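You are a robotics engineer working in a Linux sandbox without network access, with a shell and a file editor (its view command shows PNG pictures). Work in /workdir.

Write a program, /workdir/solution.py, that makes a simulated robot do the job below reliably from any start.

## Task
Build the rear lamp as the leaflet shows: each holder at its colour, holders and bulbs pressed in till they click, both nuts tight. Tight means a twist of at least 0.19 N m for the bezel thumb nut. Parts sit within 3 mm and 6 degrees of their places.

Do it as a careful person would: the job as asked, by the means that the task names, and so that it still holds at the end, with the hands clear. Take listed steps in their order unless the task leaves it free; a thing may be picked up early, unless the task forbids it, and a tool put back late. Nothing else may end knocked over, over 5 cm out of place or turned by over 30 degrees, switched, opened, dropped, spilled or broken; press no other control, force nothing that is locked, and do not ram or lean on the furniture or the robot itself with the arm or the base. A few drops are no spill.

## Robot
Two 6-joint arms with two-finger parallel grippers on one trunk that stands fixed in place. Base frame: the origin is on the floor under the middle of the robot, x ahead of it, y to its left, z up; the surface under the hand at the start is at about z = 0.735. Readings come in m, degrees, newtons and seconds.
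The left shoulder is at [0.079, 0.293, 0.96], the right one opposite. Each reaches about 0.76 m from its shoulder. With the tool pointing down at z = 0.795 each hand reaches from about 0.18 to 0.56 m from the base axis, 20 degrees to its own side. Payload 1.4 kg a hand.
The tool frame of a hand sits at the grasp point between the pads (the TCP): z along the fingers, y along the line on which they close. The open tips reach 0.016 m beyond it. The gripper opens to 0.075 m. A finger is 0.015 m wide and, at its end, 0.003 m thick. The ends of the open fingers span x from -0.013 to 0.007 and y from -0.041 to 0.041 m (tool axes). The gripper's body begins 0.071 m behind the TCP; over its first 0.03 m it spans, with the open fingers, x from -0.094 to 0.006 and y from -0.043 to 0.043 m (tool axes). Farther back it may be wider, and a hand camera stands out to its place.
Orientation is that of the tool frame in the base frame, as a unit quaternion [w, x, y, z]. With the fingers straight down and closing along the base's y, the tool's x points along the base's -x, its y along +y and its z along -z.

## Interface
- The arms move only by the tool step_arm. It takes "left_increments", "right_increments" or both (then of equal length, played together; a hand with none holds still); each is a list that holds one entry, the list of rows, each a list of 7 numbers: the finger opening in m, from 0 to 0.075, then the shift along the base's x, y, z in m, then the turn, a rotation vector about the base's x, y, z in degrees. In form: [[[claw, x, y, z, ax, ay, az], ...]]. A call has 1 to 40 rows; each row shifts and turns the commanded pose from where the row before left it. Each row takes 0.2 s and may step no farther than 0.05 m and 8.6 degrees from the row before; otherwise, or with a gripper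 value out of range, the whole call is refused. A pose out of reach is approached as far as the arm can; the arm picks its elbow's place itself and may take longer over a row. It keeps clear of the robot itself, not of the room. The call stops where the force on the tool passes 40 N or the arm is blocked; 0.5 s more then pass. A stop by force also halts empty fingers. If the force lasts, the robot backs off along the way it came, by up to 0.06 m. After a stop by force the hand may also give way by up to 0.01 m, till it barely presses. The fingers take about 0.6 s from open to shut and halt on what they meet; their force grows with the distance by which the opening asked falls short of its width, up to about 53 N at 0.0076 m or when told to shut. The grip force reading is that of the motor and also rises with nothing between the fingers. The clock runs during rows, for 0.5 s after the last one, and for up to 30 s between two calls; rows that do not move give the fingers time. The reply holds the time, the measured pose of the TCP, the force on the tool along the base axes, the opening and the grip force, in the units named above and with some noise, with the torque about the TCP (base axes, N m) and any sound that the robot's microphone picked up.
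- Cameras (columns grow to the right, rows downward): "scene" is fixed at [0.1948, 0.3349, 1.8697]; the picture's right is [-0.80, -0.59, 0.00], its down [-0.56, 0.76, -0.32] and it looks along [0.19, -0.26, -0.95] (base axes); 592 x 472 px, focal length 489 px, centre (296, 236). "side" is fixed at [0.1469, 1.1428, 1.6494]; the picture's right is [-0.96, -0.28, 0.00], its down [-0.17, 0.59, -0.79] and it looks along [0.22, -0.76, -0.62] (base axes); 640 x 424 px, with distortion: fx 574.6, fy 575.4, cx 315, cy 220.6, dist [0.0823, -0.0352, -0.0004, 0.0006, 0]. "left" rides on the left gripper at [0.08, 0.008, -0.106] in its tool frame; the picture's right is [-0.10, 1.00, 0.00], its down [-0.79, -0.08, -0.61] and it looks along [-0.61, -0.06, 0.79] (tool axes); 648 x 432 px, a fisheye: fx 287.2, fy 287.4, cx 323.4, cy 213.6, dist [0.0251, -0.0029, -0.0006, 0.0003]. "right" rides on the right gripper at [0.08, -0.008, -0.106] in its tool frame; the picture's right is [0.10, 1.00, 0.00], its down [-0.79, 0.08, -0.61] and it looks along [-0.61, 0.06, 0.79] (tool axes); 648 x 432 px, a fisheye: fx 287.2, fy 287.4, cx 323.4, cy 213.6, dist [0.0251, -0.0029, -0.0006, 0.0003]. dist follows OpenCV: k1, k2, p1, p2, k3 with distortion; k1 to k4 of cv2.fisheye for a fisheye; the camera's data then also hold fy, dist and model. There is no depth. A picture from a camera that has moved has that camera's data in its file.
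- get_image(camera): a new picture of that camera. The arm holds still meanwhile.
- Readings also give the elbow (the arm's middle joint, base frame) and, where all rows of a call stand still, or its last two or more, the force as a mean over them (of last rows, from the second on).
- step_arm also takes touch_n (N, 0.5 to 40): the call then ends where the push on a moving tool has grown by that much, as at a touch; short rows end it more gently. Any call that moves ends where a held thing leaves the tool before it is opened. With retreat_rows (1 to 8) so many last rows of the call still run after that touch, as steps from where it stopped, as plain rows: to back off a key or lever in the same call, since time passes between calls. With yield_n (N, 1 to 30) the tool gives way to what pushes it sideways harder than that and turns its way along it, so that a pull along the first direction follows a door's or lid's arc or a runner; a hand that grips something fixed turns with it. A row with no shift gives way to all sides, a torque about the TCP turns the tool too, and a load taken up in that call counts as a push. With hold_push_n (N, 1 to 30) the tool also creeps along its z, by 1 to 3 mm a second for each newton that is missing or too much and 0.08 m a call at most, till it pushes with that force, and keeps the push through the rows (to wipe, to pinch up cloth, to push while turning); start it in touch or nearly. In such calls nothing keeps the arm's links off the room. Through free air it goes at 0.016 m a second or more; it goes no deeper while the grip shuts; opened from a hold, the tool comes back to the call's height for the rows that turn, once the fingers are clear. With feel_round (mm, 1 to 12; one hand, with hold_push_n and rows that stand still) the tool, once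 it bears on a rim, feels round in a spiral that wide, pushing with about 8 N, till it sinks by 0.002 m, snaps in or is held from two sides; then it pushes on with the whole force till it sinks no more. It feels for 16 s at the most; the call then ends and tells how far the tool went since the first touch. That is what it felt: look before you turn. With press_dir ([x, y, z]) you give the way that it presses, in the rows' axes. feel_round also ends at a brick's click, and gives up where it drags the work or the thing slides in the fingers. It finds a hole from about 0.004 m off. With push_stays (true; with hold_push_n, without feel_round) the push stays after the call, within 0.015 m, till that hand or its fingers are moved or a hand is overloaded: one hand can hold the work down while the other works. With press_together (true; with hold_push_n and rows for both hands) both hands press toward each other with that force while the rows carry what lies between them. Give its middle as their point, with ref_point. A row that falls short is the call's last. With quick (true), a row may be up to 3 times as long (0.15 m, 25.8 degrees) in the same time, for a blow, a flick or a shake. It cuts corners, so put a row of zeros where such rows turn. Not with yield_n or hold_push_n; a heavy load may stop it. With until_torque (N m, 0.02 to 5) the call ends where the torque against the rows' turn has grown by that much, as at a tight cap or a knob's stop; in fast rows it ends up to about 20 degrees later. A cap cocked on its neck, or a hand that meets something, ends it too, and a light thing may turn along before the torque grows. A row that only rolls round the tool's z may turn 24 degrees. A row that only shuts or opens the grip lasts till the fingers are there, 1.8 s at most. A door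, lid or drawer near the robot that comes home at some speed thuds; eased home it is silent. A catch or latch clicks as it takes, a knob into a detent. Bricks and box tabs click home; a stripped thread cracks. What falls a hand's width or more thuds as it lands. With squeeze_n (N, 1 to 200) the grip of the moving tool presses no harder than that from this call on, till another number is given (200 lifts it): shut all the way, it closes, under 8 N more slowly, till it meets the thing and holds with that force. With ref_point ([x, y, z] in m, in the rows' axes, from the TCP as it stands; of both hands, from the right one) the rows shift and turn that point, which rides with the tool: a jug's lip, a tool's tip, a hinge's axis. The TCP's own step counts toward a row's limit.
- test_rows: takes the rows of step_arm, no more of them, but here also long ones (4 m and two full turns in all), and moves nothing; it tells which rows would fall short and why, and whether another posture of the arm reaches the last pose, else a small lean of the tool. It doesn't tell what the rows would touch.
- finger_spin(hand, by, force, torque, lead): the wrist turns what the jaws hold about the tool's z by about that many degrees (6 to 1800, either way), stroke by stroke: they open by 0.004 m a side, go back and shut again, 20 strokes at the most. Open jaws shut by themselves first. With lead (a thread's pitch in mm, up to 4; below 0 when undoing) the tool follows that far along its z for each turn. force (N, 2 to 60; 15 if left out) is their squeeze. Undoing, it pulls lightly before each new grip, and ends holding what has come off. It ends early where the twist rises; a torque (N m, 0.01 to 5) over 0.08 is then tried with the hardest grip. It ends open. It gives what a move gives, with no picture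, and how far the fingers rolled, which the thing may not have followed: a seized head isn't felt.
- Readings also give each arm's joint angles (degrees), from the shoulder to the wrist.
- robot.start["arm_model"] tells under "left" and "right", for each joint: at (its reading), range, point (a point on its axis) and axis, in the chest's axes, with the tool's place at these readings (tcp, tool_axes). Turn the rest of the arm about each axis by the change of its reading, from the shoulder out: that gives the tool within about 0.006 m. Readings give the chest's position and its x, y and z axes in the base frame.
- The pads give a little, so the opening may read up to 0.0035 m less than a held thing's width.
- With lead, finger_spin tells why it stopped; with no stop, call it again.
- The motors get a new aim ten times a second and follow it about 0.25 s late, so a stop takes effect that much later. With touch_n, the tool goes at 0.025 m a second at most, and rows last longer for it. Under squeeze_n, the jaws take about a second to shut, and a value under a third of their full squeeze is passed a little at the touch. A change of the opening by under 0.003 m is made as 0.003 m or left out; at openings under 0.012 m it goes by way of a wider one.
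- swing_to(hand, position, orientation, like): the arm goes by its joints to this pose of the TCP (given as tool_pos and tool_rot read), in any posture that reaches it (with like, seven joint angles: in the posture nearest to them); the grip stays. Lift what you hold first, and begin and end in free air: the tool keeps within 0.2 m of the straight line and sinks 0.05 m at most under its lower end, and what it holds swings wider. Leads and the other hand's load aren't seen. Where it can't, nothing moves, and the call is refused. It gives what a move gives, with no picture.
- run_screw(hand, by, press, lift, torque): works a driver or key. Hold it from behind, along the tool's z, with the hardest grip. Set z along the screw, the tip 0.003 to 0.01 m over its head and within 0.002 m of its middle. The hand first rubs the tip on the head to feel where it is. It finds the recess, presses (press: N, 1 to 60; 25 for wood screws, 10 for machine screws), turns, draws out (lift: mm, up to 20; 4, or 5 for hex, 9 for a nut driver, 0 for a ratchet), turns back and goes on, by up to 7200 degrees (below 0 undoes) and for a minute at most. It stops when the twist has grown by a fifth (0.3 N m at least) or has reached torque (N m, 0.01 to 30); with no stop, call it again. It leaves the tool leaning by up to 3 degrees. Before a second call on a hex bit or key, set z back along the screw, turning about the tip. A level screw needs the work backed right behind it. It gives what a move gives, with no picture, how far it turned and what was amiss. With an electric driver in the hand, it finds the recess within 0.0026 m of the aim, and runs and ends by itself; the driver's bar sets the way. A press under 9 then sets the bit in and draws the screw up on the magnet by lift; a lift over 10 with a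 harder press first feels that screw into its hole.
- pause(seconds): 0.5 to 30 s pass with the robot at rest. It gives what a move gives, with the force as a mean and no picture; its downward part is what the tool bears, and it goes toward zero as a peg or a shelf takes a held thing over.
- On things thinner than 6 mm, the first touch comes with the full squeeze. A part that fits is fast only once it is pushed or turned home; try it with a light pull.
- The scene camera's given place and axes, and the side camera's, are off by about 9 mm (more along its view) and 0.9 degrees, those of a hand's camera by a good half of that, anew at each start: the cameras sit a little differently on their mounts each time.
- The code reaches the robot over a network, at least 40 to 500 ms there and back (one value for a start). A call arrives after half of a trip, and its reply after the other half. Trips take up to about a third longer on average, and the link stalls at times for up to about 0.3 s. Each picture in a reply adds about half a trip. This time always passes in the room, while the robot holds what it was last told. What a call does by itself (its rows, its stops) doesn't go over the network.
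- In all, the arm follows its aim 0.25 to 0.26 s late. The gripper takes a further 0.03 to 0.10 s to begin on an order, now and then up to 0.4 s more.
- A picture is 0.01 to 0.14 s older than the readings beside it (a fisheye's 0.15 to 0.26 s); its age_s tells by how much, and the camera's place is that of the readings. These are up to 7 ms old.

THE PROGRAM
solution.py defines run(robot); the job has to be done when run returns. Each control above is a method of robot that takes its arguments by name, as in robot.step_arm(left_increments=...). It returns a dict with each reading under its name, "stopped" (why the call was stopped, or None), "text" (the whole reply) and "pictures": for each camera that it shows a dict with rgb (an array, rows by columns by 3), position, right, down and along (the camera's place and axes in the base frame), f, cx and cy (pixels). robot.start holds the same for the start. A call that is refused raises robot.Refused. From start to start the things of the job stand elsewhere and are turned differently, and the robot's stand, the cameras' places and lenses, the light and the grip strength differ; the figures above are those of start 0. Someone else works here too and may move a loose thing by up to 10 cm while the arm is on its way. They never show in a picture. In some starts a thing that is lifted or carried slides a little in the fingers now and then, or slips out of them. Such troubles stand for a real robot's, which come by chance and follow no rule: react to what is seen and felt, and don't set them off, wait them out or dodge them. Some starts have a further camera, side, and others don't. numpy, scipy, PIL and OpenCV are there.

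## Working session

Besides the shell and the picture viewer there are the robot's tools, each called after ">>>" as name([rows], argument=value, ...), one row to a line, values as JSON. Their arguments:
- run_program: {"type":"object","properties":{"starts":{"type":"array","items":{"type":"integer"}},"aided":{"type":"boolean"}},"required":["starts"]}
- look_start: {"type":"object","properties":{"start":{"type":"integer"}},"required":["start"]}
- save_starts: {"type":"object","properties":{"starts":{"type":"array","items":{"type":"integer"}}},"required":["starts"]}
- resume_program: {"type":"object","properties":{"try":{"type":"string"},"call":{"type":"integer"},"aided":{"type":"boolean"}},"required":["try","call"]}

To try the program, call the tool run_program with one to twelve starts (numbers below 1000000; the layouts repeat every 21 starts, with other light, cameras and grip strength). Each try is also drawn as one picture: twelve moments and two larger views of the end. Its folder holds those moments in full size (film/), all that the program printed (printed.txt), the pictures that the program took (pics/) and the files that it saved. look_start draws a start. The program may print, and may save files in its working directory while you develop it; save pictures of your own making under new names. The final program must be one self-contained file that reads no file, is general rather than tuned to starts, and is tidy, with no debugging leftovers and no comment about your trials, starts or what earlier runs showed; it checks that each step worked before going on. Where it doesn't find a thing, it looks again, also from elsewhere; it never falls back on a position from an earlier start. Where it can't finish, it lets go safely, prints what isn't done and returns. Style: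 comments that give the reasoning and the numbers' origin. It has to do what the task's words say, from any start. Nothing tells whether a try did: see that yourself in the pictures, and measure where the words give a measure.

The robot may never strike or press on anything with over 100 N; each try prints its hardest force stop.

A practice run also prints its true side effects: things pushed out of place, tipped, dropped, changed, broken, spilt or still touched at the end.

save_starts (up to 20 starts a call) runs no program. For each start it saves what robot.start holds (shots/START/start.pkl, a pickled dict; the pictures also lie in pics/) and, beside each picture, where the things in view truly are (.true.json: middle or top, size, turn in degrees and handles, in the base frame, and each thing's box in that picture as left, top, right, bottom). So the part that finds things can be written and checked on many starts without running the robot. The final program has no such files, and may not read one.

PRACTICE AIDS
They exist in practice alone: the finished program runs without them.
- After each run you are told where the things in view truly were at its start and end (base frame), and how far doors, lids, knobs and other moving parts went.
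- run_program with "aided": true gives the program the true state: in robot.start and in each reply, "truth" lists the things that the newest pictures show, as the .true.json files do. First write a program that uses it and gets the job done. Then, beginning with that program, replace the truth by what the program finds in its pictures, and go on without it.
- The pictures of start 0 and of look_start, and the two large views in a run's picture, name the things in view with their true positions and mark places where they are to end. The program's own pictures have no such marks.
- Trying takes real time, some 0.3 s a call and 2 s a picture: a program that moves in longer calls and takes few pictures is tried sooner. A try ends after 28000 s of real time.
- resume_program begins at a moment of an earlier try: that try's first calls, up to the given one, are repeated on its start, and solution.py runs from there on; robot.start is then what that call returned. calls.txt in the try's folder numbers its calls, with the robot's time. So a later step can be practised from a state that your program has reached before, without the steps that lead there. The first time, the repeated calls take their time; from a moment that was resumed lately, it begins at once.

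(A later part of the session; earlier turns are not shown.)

```bash
cd /workdir; ls -R runs/004_start0 | head -40; cat runs/004_start0/calls.txt | cut -c1-250; grep -v -E "^(chest|left_elbow|right_elbow|left_ft|right_ft|left_grasp|right_gr)" runs/004_start0/printed.txt | cut -c1-420 | head -110
```

```text
runs/004_start0:
calls.txt
film
film.png
pics
printed.txt
solution.py

runs/004_start0/film:
00_0s.png
01_0s.png
02_6s.png
03_6s.png
04_6s.png
05_6s.png
06_10s.png
07_10s.png
08_10s.png
09_10s.png
10_11s.png
11_11s.png

runs/004_start0/pics:
000_left.json
000_left.png
000_right.json
000_right.png
000_scene.json
000_scene.png
000_side.json
000_side.png
002_left.json
002_left.png
011_right.json
011_right.png
012_scene.json
012_scene.png
1 1.3 s step_arm
2 1.4 s get_image
3 3.2 s step_arm
4 4.5 s step_arm
5 6.2 s pause
6 6.4 s test_rows
7 6.6 s test_rows
8 7.9 s swing_to
9 10.0 s step_arm
10 10.2 s get_image
11 10.5 s get_image
/workdir/runs/004_start0 ['.link', 'solution.py', 'printed.txt', 'pics'] True 2
['Refused', 'start']
== still real 0.48 [] ['stopped', 't', 'left_tool_pos', 'left_tool_rot', 'left_force', 'left_mean force', 'left_ft_torque', 'left_gripper_width', 'left_grasp_force', 'left_joint angles', 'left_elbow', 'right_tool_pos', 'right_tool_rot', 'right_force', 'right_mean force', 'right_ft_torque', 'right_gripper_width', 'right_grasp_force', 'right_joint angles', 'right_elbow', "left joints allow a turn about the tool's z of"
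t: 1.3
left_tool_pos: [0.3559, 0.1704, 0.9581]
left_tool_rot: [0.0, 0.0, 1.0, -0.004]
left_force: [0.7, 0.8, 0.1]
left_mean force: [0.0, 0.18, 0.05]
left_gripper_width: 0.0749
left_joint angles: [20.7, 20.1, 0.0, 85.8, 73.9, 89.5, 20.7]
right_tool_pos: [0.2552, -0.4678, 1.0128]
right_tool_rot: [0.001, 0.001, 1.0, -0.008]
right_force: [-0.1, 0.3, -0.2]
right_mean force: [-0.08, -0.18, -0.18]
right_joint angles: [-34.7, 4.1, 0.0, 92.8, 82.4, 90.7, -34.6]
left joints allow a turn about the tool's z of: [140.0, -100.0]
[{'name': 'rear lamp housing', 'centre': [0.45, 0.015, 0.771], 'size': [0.36, 0.096, 0.072], 'yaw': -90.0, 'tilt': 0, 'foot_top_z': [0.735, 0.807]}, {'name': 'reflector cup', 'centre': [0.471, 0.544, 0.754], 'size': [0.051, 0.051, 0.026], 'yaw': 21.0, 'tilt': 14, 'foot_top_z': [0.733, 0.775]}, {'name': 'amber lens', 'centre': [0.534, 0.418, 0.763], 'size': [0.058, 0.058, 0.038], 'yaw': -180.0, 'tilt': 0, 'foot_top_z'
== img real 0.75 ['left'] ['stopped', 'taken', 'truth', 'pictures']
taken
== move real 0.67 [] ['stopped', 't', 'left_tool_pos', 'left_tool_rot', 'left_force', 'left_ft_torque', 'left_gripper_width', 'left_grasp_force', 'left_joint angles', 'left_elbow', 'right_tool_pos', 'right_tool_rot', 'right_force', 'right_ft_torque', 'right_gripper_width', 'right_grasp_force', 'right_joint angles', 'right_elbow', "left joints allow a turn about the tool's z of", 'chest position', 'chest axes', 'truth
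t: 3.2
left_tool_pos: [0.3547, 0.1708, 0.9107]
left_tool_rot: [0.003, -0.001, 1.0, -0.005]
left_force: [-0.4, -0.1, 0.5]
left_gripper_width: 0.0749
left_joint angles: [20.7, 21.0, 0.0, 95.5, 63.1, 89.5, 20.8]
right_tool_pos: [0.2553, -0.4678, 1.0128]
right_tool_rot: [0.001, 0.0, 1.0, -0.008]
right_force: [-0.1, 0.2, -0.7]
right_joint angles: [-34.7, 4.1, 0.0, 92.8, 82.4, 90.7, -34.6]
left joints allow a turn about the tool's z of: [140.0, -100.0]
== still real 0.47 [] ['stopped', 't', 'left_tool_pos', 'left_tool_rot', 'left_force', 'left_mean force', 'left_ft_torque', 'left_gripper_width', 'left_grasp_force', 'left_joint angles', 'left_elbow', 'right_tool_pos', 'right_tool_rot', 'right_force', 'right_mean force', 'right_ft_torque', 'right_gripper_width', 'right_grasp_force', 'right_joint angles', 'right_elbow', "left joints allow a turn about the tool's z of"
t: 4.5
left_tool_pos: [0.3546, 0.1708, 0.9108]
left_tool_rot: [0.003, -0.001, 1.0, -0.005]
left_force: [0.0, 0.7, 0.3]
left_mean force: [0.29, -0.19, 0.34]
left_gripper_width: 0.0749
left_joint angles: [20.7, 21.0, 0.0, 95.5, 63.1, 89.5, 20.8]
right_tool_pos: [0.2553, -0.4678, 1.0128]
right_tool_rot: [0.001, 0.0, 1.0, -0.008]
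right_force: [0.3, 0.5, -0.2]
right_mean force: [0.08, -0.07, -0.03]
right_joint angles: [-34.7, 4.1, 0.0, 92.8, 82.4, 90.7, -34.6]
left joints allow a turn about the tool's z of: [140.0, -100.0]
== pause real 0.59 [] ['stopped', 't', 'left_tool_pos', 'left_tool_rot', 'left_force', 'left_mean force', 'left_ft_torque', 'left_gripper_width', 'left_grasp_force', 'left_joint angles', 'left_elbow', 'right_tool_pos', 'right_tool_rot', 'right_force', 'right_mean force', 'right_ft_torque', 'right_gripper_width', 'right_grasp_force', 'right_joint angles', 'right_elbow', 'chest position', 'chest axes', 'truth', 'pictur
t: 6.2
left_tool_pos: [0.3546, 0.1708, 0.9108]
left_tool_rot: [0.003, -0.001, 1.0, -0.005]
left_force: [-0.4, -0.1, 0.2]
left_mean force: [-0.02, 0.03, 0.61]
left_gripper_width: 0.0749
left_joint angles: [20.7, 21.0, 0.0, 95.5, 63.1, 89.5, 20.8]
right_tool_pos: [0.2553, -0.4678, 1.0128]
right_tool_rot: [0.001, 0.0, 1.0, -0.008]
right_force: [0.6, 0.0, 0.2]
right_mean force: [0.15, 0.17, 0.05]
right_joint angles: [-34.7, 4.1, 0.0, 92.8, 82.4, 90.7, -34.6]
== test real 0.22 [] ['stopped', 'left hand would fall short', 'truth', 'pictures']
left hand would fall short: row 1 (row 1: joint 4 at its end (1 is at the shoulder); short by 0.161 m and 0.0 degrees; no clear posture reaches the last pose from here)
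== test real 0.10 [] ['stopped', 'every row is in reach', 'truth', 'pictures']
every row is in reach
== swing real 0.53 [] ['stopped', 't', 'left_tool_pos', 'left_tool_rot', 'left_force', 'left_ft_torque', 'left_gripper_width', 'left_grasp_force', 'left_joint angles', 'left_elbow', 'right_tool_pos', 'right_tool_rot', 'right_force', 'right_ft_torque', 'right_gripper_width', 'right_grasp_force', 'right_joint angles', 'right_elbow', 'chest position', 'chest axes', 'truth', 'pictures']
t: 7.9
left_tool_pos: [0.3546, 0.171, 0.9108]
left_tool_rot: [0.003, -0.001, 1.0, -0.005]
left_force: [0.7, -0.8, 0.1]
left_gripper_width: 0.0749
left_joint angles: [20.7, 20.9, 0.0, 95.5, 63.1, 89.5, 20.8]
right_tool_pos: [0.3524, -0.3018, 0.9528]
right_tool_rot: [0.006, 0.002, 1.0, 0.001]
right_force: [0.5, -0.3, 0.7]
right_joint angles: [-0.4, 13.6, 0.0, 95.4, 70.3, 89.8, -0.2]
== move real 0.75 [] ['stopped', 't', 'left_tool_pos', 'left_tool_rot', 'left_force', 'left_mean force', 'left_ft_torque', 'left_gripper_width', 'left_grasp_force', 'left_joint angles', 'left_elbow', 'right_tool_pos', 'right_tool_rot', 'right_force', 'right_mean force', 'right_ft_torque', 'right_gripper_width', 'right_grasp_force', 'right_joint angles', 'right_elbow', "right joints allow a turn about the tool's z of"
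t: 10.0
left_tool_pos: [0.3546, 0.1708, 0.9108]
left_tool_rot: [0.003, -0.001, 1.0, -0.005]
left_force: [0.0, 0.7, -0.3]
left_mean force: [-0.07, -0.01, 0.5]
left_gripper_width: 0.0749
left_joint angles: [20.7, 21.0, 0.0, 95.5, 63.1, 89.5, 20.8]
right_tool_pos: [0.3502, -0.3003, 0.9512]
right_tool_rot: [0.002, 0.0, 1.0, 0.001]
right_force: [0.4, 0.1, 0.1]
right_mean force: [0.49, -0.27, 0.71]
right_joint angles: [-0.1, 13.6, 0.0, 95.9, 70.3, 89.9, -0.1]
right joints allow a turn about the tool's z of: [120.0, -120.0]
== img real 0.71 ['right'] ['stopped', 'taken', 'truth', 'pictures']
taken
== img real 0.41 ['scene'] ['stopped', 'taken', 'truth', 'pictures']
taken
```

```bash
cd /workdir; mkdir -p dev; cat > dev/k0.py <<'E'
import pickle,numpy as np
from scipy.spatial.transform import Rotation as Ro
np.set_printoptions(precision=4,suppress=True,linewidth=200)
for s in [0,1,2,3,21]:
    d=pickle.load(open(f'shots/{s}/start.pkl','rb'))
    for h in ['left','right']:
        m=d['arm_model'][h]; P=np.array(m['point']);A=np.array(m['axis']);q=np.array(m['at'])
        tcp=np.array(m['tcp']);R=np.array(m['tool_axes'])
        # undo joints to reference
        ref=np.array([0,0,0,90,90,90,0.])
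        P=P.copy();A=A.copy();X=R.T.copy()
        for j in [6,5,4,3,1,0]:
            r=Ro.from_rotvec(A[j]/np.linalg.norm(A[j])*np.radians(ref[j]-q[j])).as_matrix()
            for k in range(j+1,7):
                P[k]=P[j]+r@(P[k]-P[j]);A[k]=r@A[k]
            tcp=P[j]+r@(tcp-P[j]);X=r@X
        print(s,h,P[[0,1,3,4,5,6]].ravel(),tcp)
        print('      ',A[[0,1,3,4,5,6]].ravel().round(3),X.ravel().round(3))
E
python3 dev/k0.py
```

```text
0 left [ 0.06    0.3    -0.0409  0.08    0.3     0.      0.08    0.3     0.264   0.325   0.3     0.324   0.3645  0.3     0.2499  0.325   0.3001  0.2147] [0.281  0.3001 0.0837]
       [ 0.  0. -1. -0.  1.  0. -0.  1.  0. -0.  1.  0.  1.  0. -0.  0.  0.  1.] [-1. -0. -0. -0.  1. -0.  0. -0. -1.]
0 right [ 0.06   -0.3    -0.0409  0.0801 -0.3     0.      0.08   -0.3     0.264   0.325  -0.3     0.3241  0.3645 -0.3001  0.25    0.3249 -0.3     0.2147] [ 0.281  -0.3     0.0837]
       [ 0.  0.  1.  0.  1.  0.  0.  1. -0.  0.  1. -0. -1.  0. -0.  0. -0. -1.] [-1.  0.  0.  0.  1. -0. -0. -0. -1.]
1 left [ 0.06    0.3    -0.0409  0.08    0.2999  0.      0.08    0.3     0.264   0.325   0.2999  0.324   0.3645  0.3     0.25    0.3251  0.3     0.2147] [0.281  0.3    0.0836]
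       [ 0.  0. -1. -0.  1.  0. -0.  1.  0. -0.  1.  0.  1.  0. -0.  0.  0.  1.] [-1. -0. -0. -0.  1. -0.  0. -0. -1.]
1 right [ 0.06   -0.3    -0.0409  0.08   -0.2999  0.      0.08   -0.3     0.264   0.325  -0.3     0.324   0.3644 -0.3     0.25    0.325  -0.3     0.2147] [ 0.281  -0.3     0.0837]
       [ 0.  0.  1.  0.  1.  0.  0.  1. -0.  0.  1. -0. -1.  0. -0.  0. -0. -1.] [-1.  0.  0. -0.  1. -0. -0.  0. -1.]
2 left [ 0.06    0.3    -0.0409  0.08    0.3     0.      0.08    0.3     0.264   0.325   0.3     0.324   0.3645  0.3     0.25    0.3249  0.3     0.2147] [0.2809 0.3    0.0837]
       [ 0.  0. -1.  0.  1.  0.  0.  1. -0.  0.  1. -0.  1. -0.  0. -0. -0.  1.] [-1.  0.  0.  0.  1.  0. -0.  0. -1.]
2 right [ 0.06   -0.3    -0.0409  0.08   -0.2999  0.      0.08   -0.3     0.264   0.325  -0.3     0.3241  0.3645 -0.3     0.25    0.325  -0.3     0.2148] [ 0.2809 -0.3     0.0838]
       [ 0.  0.  1. -0.  1.  0. -0.  1. -0. -0.  1. -0. -1. -0. -0.  0. -0. -1.] [-1.  0.  0.  0.  1. -0. -0. -0. -1.]
3 left [ 0.06    0.3    -0.0409  0.08    0.2999 -0.      0.08    0.3     0.264   0.325   0.2999  0.324   0.3645  0.3     0.25    0.325   0.3     0.2147] [0.281  0.3    0.0837]
       [ 0.  0. -1.  0.  1.  0.  0.  1. -0.  0.  1.  0.  1. -0.  0. -0.  0.  1.] [-1. -0.  0. -0.  1. -0. -0. -0. -1.]
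3 right [ 0.06   -0.3    -0.0409  0.08   -0.3     0.      0.08   -0.3     0.264   0.325  -0.3     0.324   0.3645 -0.3     0.2501  0.325  -0.3     0.2147] [ 0.281  -0.3     0.0837]
       [ 0.  0.  1.  0.  1.  0.  0.  1. -0.  0.  1. -0. -1.  0. -0.  0.  0. -1.] [-1. -0.  0. -0.  1.  0. -0.  0. -1.]
21 left [ 0.06    0.3    -0.0409  0.08    0.3     0.      0.08    0.3     0.264   0.325   0.2999  0.324   0.3644  0.3     0.25    0.325   0.3     0.2147] [0.2809 0.3    0.0837]
       [ 0.  0. -1. -0.  1.  0. -0.  1. -0. -0.  1. -0.  1.  0.  0. -0.  0.  1.] [-1. -0.  0. -0.  1. -0. -0.  0. -1.]
21 right [ 0.06   -0.3    -0.0409  0.08   -0.3     0.      0.08   -0.3     0.264   0.325  -0.2999  0.324   0.3645 -0.3     0.25    0.325  -0.3     0.2147] [ 0.281  -0.3     0.0837]
       [ 0.  0.  1. -0.  1.  0. -0.  1.  0. -0.  1.  0. -1. -0.  0.  0.  0. -1.] [-1.  0.  0.  0.  1.  0. -0. -0. -1.]
```

```bash
cd /workdir; cat > dev/kin.py <<'E'
import numpy as np
from scipy.spatial.transform import Rotation
SIDE={'left':1.0,'right':-1.0}
BASE_X,BASE_Y,SHOULDER_OUT,SHOULDER_Z=0.06,0.3,0.02,0.96
UPPER,FORE,FORE_SET,WRIST,HAND,CRANK=0.264,0.245,0.06,0.074,0.1663,0.044
FORE_LEN,FORE_BEND=np.hypot(FORE,FORE_SET),np.arctan2(FORE_SET,FORE)
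LOW=np.radians([-148,-88,2,-88,-88,-118]);HIGH=np.radians([148,118,175,88,88,118])
DOWN=np.diag([-1.0,1.0,-1.0])
def turn(axis,a):
    a=np.asarray(a,float);c,s=np.cos(a),np.sin(a)
    R=np.zeros(a.shape+(3,3));i,j=(axis+1)%3,(axis+2)%3
    R[...,axis,axis]=1;R[...,i,i]=c;R[...,j,j]=c;R[...,i,j]=-s;R[...,j,i]=s
    return R
def expm(v): return Rotation.from_rotvec(v).as_matrix()
def logm(R): return Rotation.from_matrix(R).as_rotvec()
def quat_R(q): return Rotation.from_quat([q[1],q[2],q[3],q[0]]).as_matrix()
def joints(hand,reading):
    q=np.radians(reading);s=SIDE[hand]
    return np.array([-s*q[0],q[1],q[3],q[4],s*(q[5]-np.pi/2),s*q[6]])
def chain(hand,a):
    a=np.asarray(a,float)
    R1=turn(2,a[...,0]);base=np.array([BASE_X,SIDE[hand]*BASE_Y,SHOULDER_Z])
    sh=base+R1@np.array([SHOULDER_OUT,0,0])
    R2=R1@turn(1,a[...,1]);el=sh+R2@np.array([0,0,UPPER])
    R3=R2@turn(1,a[...,2]-np.pi/2);wr=el+R3@np.array([FORE,0,FORE_SET])
    R4=R3@turn(1,a[...,3]-np.pi/2);w=wr+R4@np.array([0,0,-WRIST])
    R5=R4@turn(0,a[...,4]);R=R5@turn(2,a[...,5])@DOWN
    p=w+R@np.array([CRANK,0,HAND])
    pts=np.stack([np.broadcast_to(base,p.shape),sh,el,wr,w,w],-2)
    ax=np.stack([R1[...,2],R1[...,1],R1[...,1],R1[...,1],R4[...,0],R5[...,2]],-2)
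    return p,R,pts,ax
def fk(hand,a): return chain(hand,a)[:2]
def ik(hand,p,R):
    p=np.asarray(p,float);R=np.asarray(R,float)
    w=p-R@np.array([CRANK,0,HAND])-np.array([BASE_X,SIDE[hand]*BASE_Y,SHOULDER_Z])
    a1=np.arctan2(w[...,1],w[...,0])
    M=np.swapaxes(turn(2,a1),-1,-2)@R@DOWN
    pitch=np.arctan2(M[...,0,2],M[...,2,2]);a5=-np.arcsin(np.clip(M[...,1,2],-1,1))
    a6=np.arctan2(M[...,1,0],M[...,1,1])
    r=np.hypot(w[...,0],w[...,1])-SHOULDER_OUT+WRIST*np.sin(pitch);z=w[...,2]+WRIST*np.cos(pitch)
    c=(r*r+z*z-UPPER**2-FORE_LEN**2)/(2*UPPER*FORE_LEN)
    bend=np.arccos(np.clip(c,-1,1))
    a2=np.arctan2(r,z)-np.arctan2(FORE_LEN*np.sin(bend),UPPER+FORE_LEN*np.cos(bend))
    a3=bend+FORE_BEND
    a4=pitch+np.pi-a2-a3
    a=np.stack(np.broadcast_arrays(a1,a2,a3,a4,a5,a6),-1)
    margin=np.minimum(np.minimum(a-LOW,HIGH-a).min(-1),np.where(c<1,bend,-(c-1)*5))
    return a,margin
def lean(az,tilt):
    """tool with y level; az: heading of tool -x; tilt>0: camera low (fingers lean towards az)"""
    return turn(2,az)@turn(1,-np.asarray(tilt))@DOWN
E
cat > dev/k1.py <<'E'
import pickle,numpy as np
from kin import *
np.set_printoptions(precision=4,suppress=True,linewidth=220)
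for s in [0,1,2]:
    d=pickle.load(open(f'../shots/{s}/start.pkl','rb'))
    for h in ['left','right']:
        a=joints(h,d[h+'_joint angles']);p,R=fk(h,a);R0=quat_R(d[h+'_tool_rot'])
        print(p-d[h+'_tool_pos'],np.degrees(logm(R@R0.T)),np.degrees(ik(h,d[h+'_tool_pos'],R0)[0]-a))
print(lean(0,0.5))
rs=np.arange(0.1,0.8,0.005)
for z in [0.76,0.80,0.85]:
  print('z',z)
  print('      '+' '.join('%9d'%a for a in range(0,181,15)))
  for tilt in [-60,-50,-45,-40,-30,-20,-10,0,10,20,30,40,45,50,60]:
    row=[]
    for az in range(0,181,15):
        R=lean(np.radians(az),np.radians(tilt))
        P=np.stack([0.06+rs,0.3+0*rs,z+0*rs],-1)
        a,m=ik('left',P,R); ok=(m>np.radians(4))&(a[:,2]>np.radians(30))
        row.append('%4.0f-%4.0f'%(rs[ok].min()*1000,rs[ok].max()*1000) if ok.any() else '    -    ')
    print('%4d  '%tilt+' '.join(row))
E
cd dev; python3 k1.py
```

```text
[-0.0001 -0.0003  0.0001] [-0.0801 -0.0104 -0.0008] [ 0.0136  0.0262 -0.0105  0.0223  0.0712 -0.013 ]
[-0.0002 -0.0003  0.0002] [-0.0572 -0.0631  0.0108] [ 0.0558  0.073  -0.0114  0.0237  0.0104 -0.0667]
[-0.     -0.0004 -0.0004] [-0.1124  0.0587 -0.0118] [ 0.0203 -0.0534 -0.0186 -0.0457  0.0476 -0.0088]
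[-0.0001 -0.0002  0.    ] [-0.0827  0.0108  0.0156] [-0.0029  0.0213 -0.0223  0.0311  0.0779 -0.0125]
[ 0.0002 -0.0002  0.0003] [ 0.1349 -0.0944 -0.0147] [ 0.1036  0.1137 -0.0361  0.0602 -0.0889 -0.0888]
[0.0003 0.0001 0.0002] [ 0.1118 -0.0916  0.1009] [ 0.0266  0.035   0.0256  0.0525 -0.0896 -0.1271]
[[-0.8776  0.      0.4794]
 [ 0.      1.      0.    ]
 [-0.4794  0.     -0.8776]]
z 0.76
              0        15        30        45        60        75        90       105       120       135       150       165       180
 -60   100- 195  100- 195  100- 210  100- 235  100- 280  100- 345  100- 445  100- 535  100- 540  100- 300  100- 215  105- 160     -    
 -50   100- 240  100- 245  100- 260  100- 290  100- 335  100- 400  100- 475  100- 540  100- 610  100- 305  100- 150  100- 125     -    
 -45   100- 265  100- 270  100- 285  100- 315  100- 360  100- 420  100- 485  100- 545  100- 605  100- 305  100- 120  100- 100     -    
 -40   100- 290  100- 295  100- 310  100- 340  100- 385  100- 440  100- 490  100- 545  100- 600  100- 300     -         -         -    
 -30   100- 345  100- 350  100- 365  100- 390  100- 425  100- 465  100- 505  100- 550  100- 595  175- 275     -         -         -    
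 -20   100- 395  100- 400  100- 410  100- 430  100- 455  100- 485  100- 515  100- 545  125- 580  180- 235     -         -         -    
 -10   100- 445  100- 445  100- 450  100- 465  100- 480  100- 500  100- 520  110- 545  140- 565  165- 180     -         -         -    
   0   100- 485  100- 485  100- 490  100- 495  100- 505  100- 515  110- 525  120- 535  130- 380     -         -         -         -    
  10   115- 525  115- 525  115- 525  115- 525  115- 525  115- 525  115- 525  115- 525  115- 120     -         -         -         -    
  20   155- 570  155- 565  150- 560  145- 555  135- 545  120- 535  110- 525  110- 515     -         -         -         -         -    
  30   205- 610  200- 605  185- 600  170- 585  140- 565  115- 545  120- 520  400- 500     -         -         -         -         -    
  40   245- 650  240- 645  220- 635  185- 615  135- 585  125- 550  215- 515     -         -         -         -         -         -    
  45   265- 665  255- 665  235- 650  195- 625  115- 595  155- 550  275- 510     -         -         -         -         -         -    
  50   280- 685  275- 680  250- 665  200- 640  135- 600  190- 555  350- 500     -         -         -         -         -         -    
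  60   330- 715  310- 705  270- 690  145- 660  180- 615  260- 550     -         -         -         -         -         -         -    
z 0.8
              0        15        30        45        60        75        90       105       120       135       150       165       180
 -60   100- 175  100- 180  100- 195  100- 220  100- 260  100- 330  100- 440  100- 540  100- 540  100- 300  100- 170  105- 140     -    
 -50   100- 220  100- 225  100- 240  100- 270  100- 315  100- 385  100- 475  100- 545  100- 610  100- 305  100- 125  100- 100     -    
 -45   100- 245  100- 250  100- 270  100- 295  100- 345  100- 410  100- 485  100- 545  100- 610  100- 305  100- 105     -         -    
 -40   100- 270  100- 280  100- 295  100- 325  100- 370  100- 430  100- 490  100- 545  100- 605  100- 300     -         -         -    
 -30   100- 325  100- 330  100- 350  100- 375  100- 410  100- 460  100- 505  100- 545  100- 590  160- 275     -         -         -    
 -20   100- 385  100- 385  100- 400  100- 420  100- 450  100- 480  100- 510  100- 545  100- 580  155- 235     -         -         -    
 -10   100- 435  100- 440  100- 445  100- 460  100- 475  100- 495  100- 515  100- 540  105- 560  135- 180     -         -         -    
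   0   100- 480  100- 480  100- 485  100- 490  100- 500  100- 510  100- 520  100- 530  100- 380  110- 110     -         -         -    
  10   100- 520  100- 520  100- 520  100- 520  100- 520  100- 520  100- 520  100- 520  100- 120     -         -         -         -    
  20   125- 565  125- 560  120- 555  110- 550  100- 540  100- 530  100- 520  110- 510     -         -         -         -         -    
  30   180- 605  175- 605  160- 595  135- 580  100- 560  100- 540  120- 515  400- 490     -         -         -         -         -    
  40   230- 645  225- 640  200- 630  160- 610  100- 580  125- 545  215- 510     -         -         -         -         -         -    
  45   255- 665  250- 660  225- 645  170- 625  115- 590  155- 550  275- 505     -         -         -         -         -         -    
  50   275- 685  270- 680  240- 665  175- 635  135- 600  190- 550  350- 495     -         -         -         -         -         -    
  60   310- 715  305- 710  275- 690  145- 660  180- 615  260- 550     -         -         -         -         -         -         -    
z 0.85
              0        15        30        45        60        75        90       105       120       135       150       165       180
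 -60   100- 145  100- 145  100- 160  100- 180  100- 220  100- 295  100- 420  100- 540  100- 540  100- 300  100- 155  105- 120     -    
 -50   100- 185  100- 190  100- 205  100- 235  100- 280  100- 355  100- 460  100- 545  100- 610  100- 305  100- 125     -         -    
 -45   100- 210  100- 215  100- 230  100- 260  100- 310  100- 385  100- 470  100- 545  100- 605  100- 305  100- 115     -         -    
 -40   100- 235  100- 240  100- 260  100- 290  100- 335  100- 405  100- 480  100- 545  100- 600  100- 300  100- 105     -         -    
 -30   100- 295  100- 300  100- 315  100- 345  100- 385  100- 440  100- 495  100- 540  100- 585  100- 275  100- 180     -         -    
 -20   100- 355  100- 360  100- 375  100- 395  100- 425  100- 465  100- 505  100- 535  100- 570  100- 235  100- 145  100- 110     -    
 -10   100- 415  100- 420  100- 425  100- 440  100- 460  100- 485  100- 505  100- 530  100- 550  100- 180  100- 110     -         -    
   0   100- 470  100- 470  100- 475  100- 480  100- 490  100- 500  100- 510  100- 520  100- 380  100- 110     -         -         -    
  10   100- 510  100- 510  100- 510  100- 510  100- 510  100- 510  100- 510  100- 510  100- 120     -         -         -         -    
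  20   100- 550  100- 550  100- 545  100- 540  100- 530  100- 520  100- 510  110- 490     -         -         -         -         -    
  30   100- 595  100- 595  100- 585  100- 570  100- 550  100- 530  120- 505  400- 460     -         -         -         -         -    
  40   120- 640  100- 635  100- 620  100- 600  100- 570  125- 535  215- 495     -         -         -         -         -         -    
  45   210- 660  100- 655  100- 640  100- 615  115- 580  155- 540  275- 485     -         -         -         -         -         -    
  50   245- 680  100- 675  100- 655  110- 630  135- 590  190- 540  350- 470     -         -         -         -         -         -    
  60   300- 710  290- 705  125- 690  145- 660  180- 610  260- 545     -         -         -         -         -         -         -    
```

```bash
cd /workdir; python3 - <<'E'
import json
for s in [0,1,2,3]:
    a={(t['name'],tuple(t['centre']),t['yaw']) for t in json.load(open(f'shots/{s}/pics/000_side.true.json'))['things']}
    b={(t['name'],tuple(t['centre']),t['yaw']) for t in json.load(open(f'shots/{s+21}/pics/000_side.true.json'))['things']}
    print(s,len(a&b),len(a),len(b), sorted(a-b)[:2], sorted(b-a)[:2])
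E
cat > dev/rob0.py <<'E'
import pickle,numpy as np,time
from kin import *
np.set_printoptions(precision=4,suppress=True,linewidth=200)
class Rig:
    def __init__(s,robot):
        s.r=robot;s.last=robot.start;s.log=[]
        s.cmd={h:s.pose(h) for h in SIDE};s.claw={h:0.075 for h in SIDE}
    def pose(s,h): return np.array(s.last[h+'_tool_pos']),quat_R(s.last[h+'_tool_rot'])
    def rows(s,h,poses,claw=None):
        if claw is not None: s.claw[h]=claw
        out=[];p0,R0=s.cmd[h]
        for p,R in poses:
            out.append([s.claw[h],*(p-p0),*np.degrees(logm(R@R0.T))]);p0,R0=p,R
        s.cmd[h]=(p0,R0)
        return [[float(x) for x in r] for r in out]
    def send(s,h,rows,**k):
        for i in range(0,len(rows),40):
            s.last=s.r.step_arm(**{h+'_increments':[rows[i:i+40]]},**k)
            if s.last['stopped']: print('STOP',s.last['stopped']);break
        return s.last
    def go(s,h,p,R,claw=None,still=2,speed=1.0):
        a0=ik(h,*s.cmd[h])[0];a1,m=ik(h,p,R)
        if m<0: print('unreachable',h,p);return False
        n=1
        while True:
            u=np.linspace(0,1,n+1)
            P,Rs=fk(h,a0+(a1-a0)*u[:,None])
            if np.linalg.norm(np.diff(P,axis=0),axis=1).max()<0.03*speed and np.linalg.norm(logm(Rs[1:]@np.swapaxes(Rs[:-1],1,2)),axis=1).max()<np.radians(8): break
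            n+=1
        poses=list(zip(P[1:],Rs[1:]));poses+=[poses[-1]]*still
        s.send(h,s.rows(h,poses,claw));return True
    def line(s,h,p,R=None,n=1,still=0,claw=None,**k):
        p0,R0=s.cmd[h];R=R0 if R is None else R;w=logm(R@R0.T)
        poses=[(p0+(np.array(p)-p0)*u,expm(w*u)@R0) for u in np.arange(1,n+1)/n];poses+=[poses[-1]]*still
        return s.send(h,s.rows(h,poses,claw),**k)
    def err(s,h):
        p,R=s.pose(h);a=ik(h,*s.cmd[h])[0]
        return 'dp %s dq %s F %s'%(np.round((p-s.cmd[h][0])*1000,1),np.round(np.degrees(joints(h,s.last[h+'_joint angles'])-a),2),s.last[h+'_force'])
    def snap(s,cam,tag=''):
        pic=s.r.get_image(camera=cam)['pictures'][cam]
        s.log.append(dict(cam=cam,tag=tag,pic=pic,read={k:v for k,v in s.last.items() if k not in('pictures','text')},cmd=dict(s.cmd)))
        return pic
    def save(s,name='log.pkl'): pickle.dump(s.log,open(name,'wb'))
def radial(h,p): return np.arctan2(p[1]-SIDE[h]*BASE_Y,p[0]-BASE_X)
E
cat > solution.py <<'E'
import sys; sys.path.insert(0,'/workdir/dev')
from rob0 import *
def run(robot):
    g=Rig(robot);rng=np.random.default_rng(1)
    park={h:np.array([0.27,SIDE[h]*0.47,0.97]) for h in SIDE}
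    for h in SIDE: g.go(h,park[h],lean(radial(h,park[h]),0));print(h,g.err(h))
    g.snap('scene','clear')
    for h in SIDE:
        s=SIDE[h]
        p=np.array([0.27,s*0.1,0.86]);g.go(h,p,lean(radial(h,p),np.radians(-25)))
        for w in [0.075,0.06,0.045,0.03,0.015,0.0,0.075]:
            g.line(h,p,claw=w,still=4);g.snap(h,'finger');print(w,g.last[h+'_gripper_width'],g.err(h))
        k=0
        while k<30:
            p=np.array([rng.uniform(0.28,0.52),rng.uniform(-0.12,0.45)*s,rng.uniform(0.865,0.95)])
            R=lean(radial(h,p)+rng.uniform(-1.6,1.6),np.radians(rng.uniform(-35,25)))
            if ik(h,p,R)[1]<0.2: continue
            k+=1
            g.go(h,p,R);print(h,p,g.err(h));g.snap(h,'cal')
        if h=='right':
            for p,t in [((0.56,-0.05,0.88),35),((0.58,-0.1,0.93),45),((0.56,0.02,0.86),45)]:
                p=np.array(p)
                if g.go(h,p,lean(radial(h,p)*0.3,np.radians(t))): g.snap(h,'leaflet')
        g.go(h,park[h],lean(radial(h,park[h]),0))
    g.save()
E
```

```text
0 10 16 16 [('amber lens', (0.534, 0.418, 0.763), -180.0), ('clear lens', (0.566, 0.234, 0.76), -2.0)] [('amber lens', (0.534, 0.418, 0.763), 180.0), ('clear lens', (0.567, 0.234, 0.76), -2.0)]
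1 13 16 16 [('amber lens', (0.584, 0.468, 0.763), -180.0), ('red bulb holder', (0.403, -0.297, 0.747), -23.0)] [('amber lens', (0.584, 0.468, 0.763), 180.0), ('red bulb holder', (0.402, -0.297, 0.747), -23.0)]
2 16 16 16 [] []
3 16 16 16 [] []
```

>>> run_program(starts=[0,13])

```text
start 0: the program ran to its end; ended at 305 s after 161 calls; force stops 0; side effects: none; picture: runs/005_start0/film.png
truly, at the start (base frame, m): rear lamp housing middle [0.45, 0.015, 0.771], turned -90.0 degrees; reflector cup middle [0.471, 0.544, 0.754], turned 21.0 degrees; amber lens middle [0.534, 0.418, 0.763], turned -180.0 degrees; reflector cup middle [0.446, 0.418, 0.757], turned -180.0 degrees; red lens middle [0.691, 0.311, 0.754], turned -146.0 degrees; reflector cup middle [0.446, 0.342, 0.757], turned -180.0 degrees; red lens middle [0.557, 0.512, 0.763], turned 13.0 degrees; reflector cup middle [0.461, 0.243, 0.757], turned 167.0 degrees; clear lens middle [0.566, 0.234, 0.76], turned -2.0 degrees; lamp bezel middle [0.578, -0.002, 0.761], turned -83.0 degrees; orange bulb holder middle [0.418, -0.185, 0.746], turned 106.0 degrees; amber flasher bulb middle [0.485, -0.312, 0.768], turned 0.0 degrees; red bulb holder middle [0.369, -0.411, 0.747], turned 31.0 degrees; clear signal bulb middle [0.522, -0.447, 0.754], turned -36.0 degrees; blue bulb holder middle [0.423, -0.556, 0.747], turned 107.0 degrees; clear signal bulb middle [0.459, -0.383, 0.768], turned 142.0 degrees
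truly, at the end (base frame, m): rear lamp housing middle [0.45, 0.015, 0.771], turned -90.0 degrees; reflector cup middle [0.471, 0.544, 0.754], turned 21.0 degrees; amber lens middle [0.534, 0.418, 0.763], turned -180.0 degrees; reflector cup middle [0.446, 0.418, 0.757], turned -180.0 degrees; red lens middle [0.691, 0.311, 0.754], turned -146.0 degrees; reflector cup middle [0.446, 0.342, 0.757], turned -180.0 degrees; red lens middle [0.557, 0.512, 0.763], turned 13.0 degrees; reflector cup middle [0.461, 0.243, 0.757], turned 167.0 degrees; clear lens middle [0.566, 0.234, 0.76], turned -2.0 degrees; lamp bezel middle [0.578, -0.002, 0.761], turned -83.0 degrees; orange bulb holder middle [0.418, -0.185, 0.746], turned 106.0 degrees; amber flasher bulb middle [0.485, -0.312, 0.768], turned 0.0 degrees; red bulb holder middle [0.369, -0.411, 0.747], turned 31.0 degrees; clear signal bulb middle [0.522, -0.447, 0.754], turned -36.0 degrees; blue bulb holder middle [0.423, -0.556, 0.747], turned 107.0 degrees; clear signal bulb middle [0.459, -0.383, 0.768], turned 142.0 degrees
 0.19 -0.19  0.52 -0.45] F [0.7, 0.0, 0.3]
right [ 0.3944 -0.2445  0.8976] dp [-2.1 -2.4  0.8] dq [-0.2  -0.15  0.05  0.5  -0.03 -0.37] F [1.5, 0.0, -0.2]
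right [ 0.352  -0.3439  0.9047] dp [0.2 0.3 0.2] dq [ 0.24 -0.17  0.08 -0.15 -0.13  0.45] F [0.3, 0.5, -0.2]
right [ 0.3463 -0.1196  0.9052] dp [ 0.6 -1.  -0.6] dq [-0.31  0.6  -0.73  0.71  0.14 -0.16] F [0.5, 0.9, -0.8]
right [ 0.415  -0.3758  0.8818] dp [-0.3 -0.4  2.3] dq [ 0.1  -0.36 -0.07  0.13 -0.33  0.28] F [-0.6, -0.4, 0.3]
right [ 0.3129 -0.1969  0.9138] dp [ 2.3 -1.6  1.2] dq [-0.81  0.5  -0.75  0.5   0.43  0.46] F [0.3, 0.4, 1.1]
right [ 0.32   -0.4019  0.8784] dp [-1.   1.8  0.6] dq [ 0.04 -0.74  0.67 -0.45  0.44 -0.2 ] F [-1.1, 2.1, 0.5]
right [ 0.3667 -0.1956  0.9437] dp [ 0.3 -3.2 -3.5] dq [-0.49  0.64 -0.02 -0.09 -0.19  0.75] F [0.3, -0.4, -0.5]
right [ 0.4529 -0.1048  0.8895] dp [ 0.7 -2.4  2. ] dq [-0.4  -0.35  0.1  -0.02  0.07 -0.14] F [2.0, 1.5, 0.3]
right [ 0.4514 -0.4296  0.9298] dp [-2.5 -1.8 -4.1] dq [-0.08  0.04  0.91 -0.51 -0.41  0.5 ] F [0.8, -0.8, 0.7]
right [ 0.4733 -0.0346  0.9183] dp [ 1.9 -0.2  3.4] dq [-0.1   0.2  -1.    0.43 -0.18 -0.27] F [-0.9, -0.9, 0.4]
right [ 0.3671 -0.3831  0.8826] dp [1.6 2.1 0.3] dq [ 0.32  0.64 -0.89  0.81  0.29  0.35] F [1.0, -1.0, -0.3]
right [ 0.5031 -0.3779  0.8765] dp [-0.1 -3.   0.4] dq [-0.27 -0.2   0.35 -0.35 -0.17 -0.13] F [-1.5, -0.1, 0.7]
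right [ 0.3689 -0.0663  0.9259] dp [ 1.1  0.4 -1.3] dq [-0.13  0.54 -0.51  0.14  0.31  0.24] F [0.7, 0.7, -0.4]
right [ 0.3931 -0.3769  0.8767] dp [1.  0.1 3. ] dq [ 0.03 -0.45 -0.19  0.2  -0.11 -0.16] F [0.3, 0.3, 1.1]
right [ 0.3847 -0.2209  0.9074] dp [-1.9 -0.8 -1.5] dq [-0.27  0.1   0.22  0.19  0.47  0.42] F [1.5, 0.1, 0.5]
right [ 0.359  -0.2259  0.9269] dp [-1.3  0.8  1.4] dq [ 0.42 -0.48  0.21 -0.03 -0.39  0.09] F [-0.9, 1.2, 0.1]
right [ 0.5045 -0.3941  0.9258] dp [-1.6 -0.5  4.2] dq [-0.13 -1.03  0.75 -0.19  0.21  0.15] F [-1.6, 1.4, -0.6]
right [0.2979 0.0806 0.8726] dp [-1.6 -2.   2.9] dq [-0.02 -0.88  0.79  0.06  0.34 -0.26] F [-0.2, -1.8, 0.2]
right [ 0.3843 -0.3764  0.8976] dp [-1.5  1.   1.6] dq [ 0.3  -0.27 -0.11  0.59 -0.17  0.18] F [1.8, 0.4, 0.0]
right [ 0.3359 -0.2935  0.9061] dp [-1.1 -0.5 -0.5] dq [-0.5  -0.34  0.25 -0.25  0.63 -0.15] F [-0.6, -0.9, -0.4]
right [ 0.4102 -0.0899  0.9386] dp [-1.1 -1.6  1.5] dq [ 0.01 -0.68  0.78 -0.46 -0.16 -0.91] F [-0.5, -0.2, -0.6]
right [ 0.3609 -0.2729  0.8836] dp [-1.  -0.6  0.3] dq [ 0.02  0.18 -0.2   0.4  -0.11  0.46] F [0.1, 0.9, 0.4]

start 13: the program ran to its end; ended at 302 s after 161 calls; force stops 0; side effects: none; picture: runs/005_start13/film.png
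truly, at the start (base frame, m): rear lamp housing middle [0.511, 0.08, 0.771], turned -88.0 degrees; reflector cup middle [0.487, 0.586, 0.756], turned -88.0 degrees; amber lens middle [0.584, 0.468, 0.763], turned -180.0 degrees; reflector cup middle [0.504, 0.504, 0.757], turned -114.0 degrees; red lens middle [0.677, 0.423, 0.754], turned -106.0 degrees; reflector cup middle [0.496, 0.392, 0.757], turned 180.0 degrees; red lens middle [0.582, 0.598, 0.76], turned 1.0 degrees; reflector cup middle [0.496, 0.316, 0.757], turned 180.0 degrees; clear lens middle [0.584, 0.392, 0.763], turned -180.0 degrees; lamp bezel middle [0.631, 0.093, 0.761], turned -87.0 degrees; orange bulb holder middle [0.468, -0.123, 0.746], turned 56.0 degrees; amber flasher bulb middle [0.564, -0.292, 0.754], turned 157.0 degrees; red bulb holder middle [0.43, -0.304, 0.747], turned -128.0 degrees; clear signal bulb middle [0.509, -0.462, 0.749], turned 19.0 degrees; blue bulb holder middle [0.386, -0.413, 0.747], turned -22.0 degrees; clear signal bulb middle [0.571, -0.371, 0.754], turned 2.0 degrees
truly, at the end (base frame, m): rear lamp housing middle [0.511, 0.08, 0.771], turned -88.0 degrees; reflector cup middle [0.487, 0.586, 0.756], turned -88.0 degrees; amber lens middle [0.584, 0.468, 0.763], turned -180.0 degrees; reflector cup middle [0.504, 0.504, 0.757], turned -114.0 degrees; red lens middle [0.677, 0.423, 0.754], turned -106.0 degrees; reflector cup middle [0.496, 0.392, 0.757], turned 180.0 degrees; red lens middle [0.582, 0.598, 0.76], turned 1.0 degrees; reflector cup middle [0.496, 0.316, 0.757], turned 180.0 degrees; clear lens middle [0.584, 0.392, 0.763], turned -180.0 degrees; lamp bezel middle [0.631, 0.093, 0.761], turned -87.0 degrees; orange bulb holder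 middle [0.468, -0.123, 0.746], turned 56.0 degrees; amber flasher bulb middle [0.564, -0.292, 0.754], turned 157.0 degrees; red bulb holder middle [0.43, -0.304, 0.747], turned -128.0 degrees; clear signal bulb middle [0.509, -0.462, 0.749], turned 19.0 degrees; blue bulb holder middle [0.386, -0.413, 0.747], turned -22.0 degrees; clear signal bulb middle [0.571, -0.371, 0.754], turned 2.0 degrees
  0.32  0.25] F [2.5, 0.1, -1.0]
right [ 0.3944 -0.2445  0.8976] dp [ 0.9 -0.8  1.8] dq [-0.    0.15 -0.45  0.4  -0.33 -0.37] F [0.8, -0.3, 0.2]
right [ 0.352  -0.3439  0.9047] dp [-1.3 -1.  -0.5] dq [ 0.04 -0.07  0.08  0.05 -0.43  0.45] F [-0.9, 0.4, -0.8]
right [ 0.3463 -0.1196  0.9052] dp [-0.3 -0.3 -0.3] dq [-0.11  0.3  -0.33  0.31  0.14 -0.26] F [0.4, -0.2, 0.5]
right [ 0.415  -0.3758  0.8818] dp [-1.4  0.3  0.9] dq [ 0.1  -0.36  0.23  0.03 -0.33  0.58] F [-0.9, 0.5, -0.5]
right [ 0.3129 -0.1969  0.9138] dp [ 0.7  0.  -2.4] dq [-0.11  0.6  -0.05 -0.2   0.13  0.26] F [1.2, -0.6, 0.2]
right [ 0.32   -0.4019  0.8784] dp [ 1.5  1.6 -2. ] dq [ 0.24  0.26 -0.03 -0.45  0.14 -0.5 ] F [0.2, 0.6, -0.2]
right [ 0.3667 -0.1956  0.9437] dp [ 0.5 -1.9 -0.9] dq [-0.19  0.44 -0.42  0.31 -0.19  0.45] F [-1.8, 1.0, -1.2]
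right [ 0.4529 -0.1048  0.8895] dp [-1.  -0.8  1.1] dq [-0.1  -0.35  0.2  -0.02  0.27 -0.54] F [-1.1, -0.2, -0.1]
right [ 0.4514 -0.4296  0.9298] dp [-0.4 -1.1 -0.9] dq [ 0.02  0.34 -0.29  0.29 -0.31  0.4 ] F [1.4, 0.5, 0.0]
right [ 0.4733 -0.0346  0.9183] dp [-0.1 -2.9  1.9] dq [-0.3  -0.7   0.9  -0.27 -0.08  0.03] F [-1.8, 0.2, -1.0]
right [ 0.3671 -0.3831  0.8826] dp [ 0.4  0.6 -1.1] dq [ 0.22  0.24 -0.09  0.01  0.09  0.45] F [1.0, -1.3, 0.7]
right [ 0.5031 -0.3779  0.8765] dp [-1.9 -2.   1.3] dq [-0.17 -0.6   0.75 -0.25 -0.27 -0.33] F [-2.9, 0.2, -1.0]
right [ 0.3689 -0.0663  0.9259] dp [ 1.7 -1.  -1.9] dq [-0.33  0.44 -0.21 -0.06  0.21  0.64] F [0.3, 0.5, -0.1]
right [ 0.3931 -0.3769  0.8767] dp [ 0.7 -0.5  2.4] dq [-0.07 -0.45  0.01 -0.   -0.21 -0.26] F [0.5, 0.1, 0.3]
right [ 0.3847 -0.2209  0.9074] dp [ 1.3 -0.1 -0.6] dq [-0.07  0.6  -0.68  0.39  0.27  0.62] F [1.4, 0.7, -0.2]
right [ 0.359  -0.2259  0.9269] dp [-0.7 -0.9 -0.1] dq [ 0.02 -0.38  0.31 -0.23 -0.29  0.29] F [0.6, 0.4, 0.4]
right [ 0.5045 -0.3941  0.9258] dp [-2.5  1.3  2.7] dq [ 0.07 -0.43  0.15  0.51  0.01 -0.15] F [-1.6, -0.1, -1.3]
right [0.2979 0.0806 0.8726] dp [-0.9  1.2  4.2] dq [ 0.08 -1.18  0.99 -0.74  0.24 -0.26] F [-0.3, 0.1, 1.2]
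right [ 0.3843 -0.3764  0.8976] dp [ 0.4 -0.  -0.9] dq [ 0.2   0.43 -0.31  0.19 -0.17  0.38] F [0.3, 1.0, 0.6]
right [ 0.3359 -0.2935  0.9061] dp [-1.  -0.2  0.3] dq [-0.1  -0.44  0.45 -0.25  0.23 -0.05] F [0.2, -0.3, 0.5]
right [ 0.4102 -0.0899  0.9386] dp [-0.5 -2.4  2.3] dq [-0.19 -0.58  0.38  0.04 -0.06 -0.01] F [-1.0, -1.2, -0.4]
right [ 0.3609 -0.2729  0.8836] dp [ 0.4 -0.1  0.6] dq [ 0.12  0.18 -0.4   0.4  -0.21  0.46] F [0.8, 0.2, 1.3]
```

```bash
cd /workdir; cat > dev/vw.py <<'E'
import numpy as np,cv2,pickle
from PIL import Image,ImageDraw
def grid(ims,cols,path='/workdir/tmp/m.png',labels=None,scale=1.0):
    ims=[np.clip(i,0,255).astype(np.uint8) for i in ims]
    ims=[np.dstack([i]*3) if i.ndim==2 else i for i in ims]
    if scale!=1: ims=[cv2.resize(i,None,fx=scale,fy=scale,interpolation=cv2.INTER_CUBIC if scale>1 else cv2.INTER_AREA) for i in ims]
    h=max(i.shape[0] for i in ims);w=max(i.shape[1] for i in ims)
    W=Image.new('RGB',(w*cols,h*((len(ims)+cols-1)//cols)));D=ImageDraw.Draw(W)
    for k,i in enumerate(ims):
        W.paste(Image.fromarray(i),((k%cols)*w,(k//cols)*h))
        if labels is not None: D.text(((k%cols)*w+3,(k//cols)*h+2),str(labels[k]),fill=(255,255,0))
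    W.save(path)
E
cd dev; python3 - <<'E'
from vw import *
L=pickle.load(open('../runs/005_start13/log.pkl','rb'))
idx=[i for i,l in enumerate(L) if l['tag']=='leaflet'];print(idx)
grid([L[i]['pic']['rgb'][::-1,::-1] for i in idx[:2]],2,scale=1.5)
L=pickle.load(open('../runs/005_start0/log.pkl','rb'))
idx=[i for i,l in enumerate(L) if l['tag']=='cal' and l['cam']=='right'][:16]
grid([L[i]['pic']['rgb'] for i in idx],4,'/workdir/tmp/m2.png',idx,0.7)
E
```

```text
[75, 76, 77]
```

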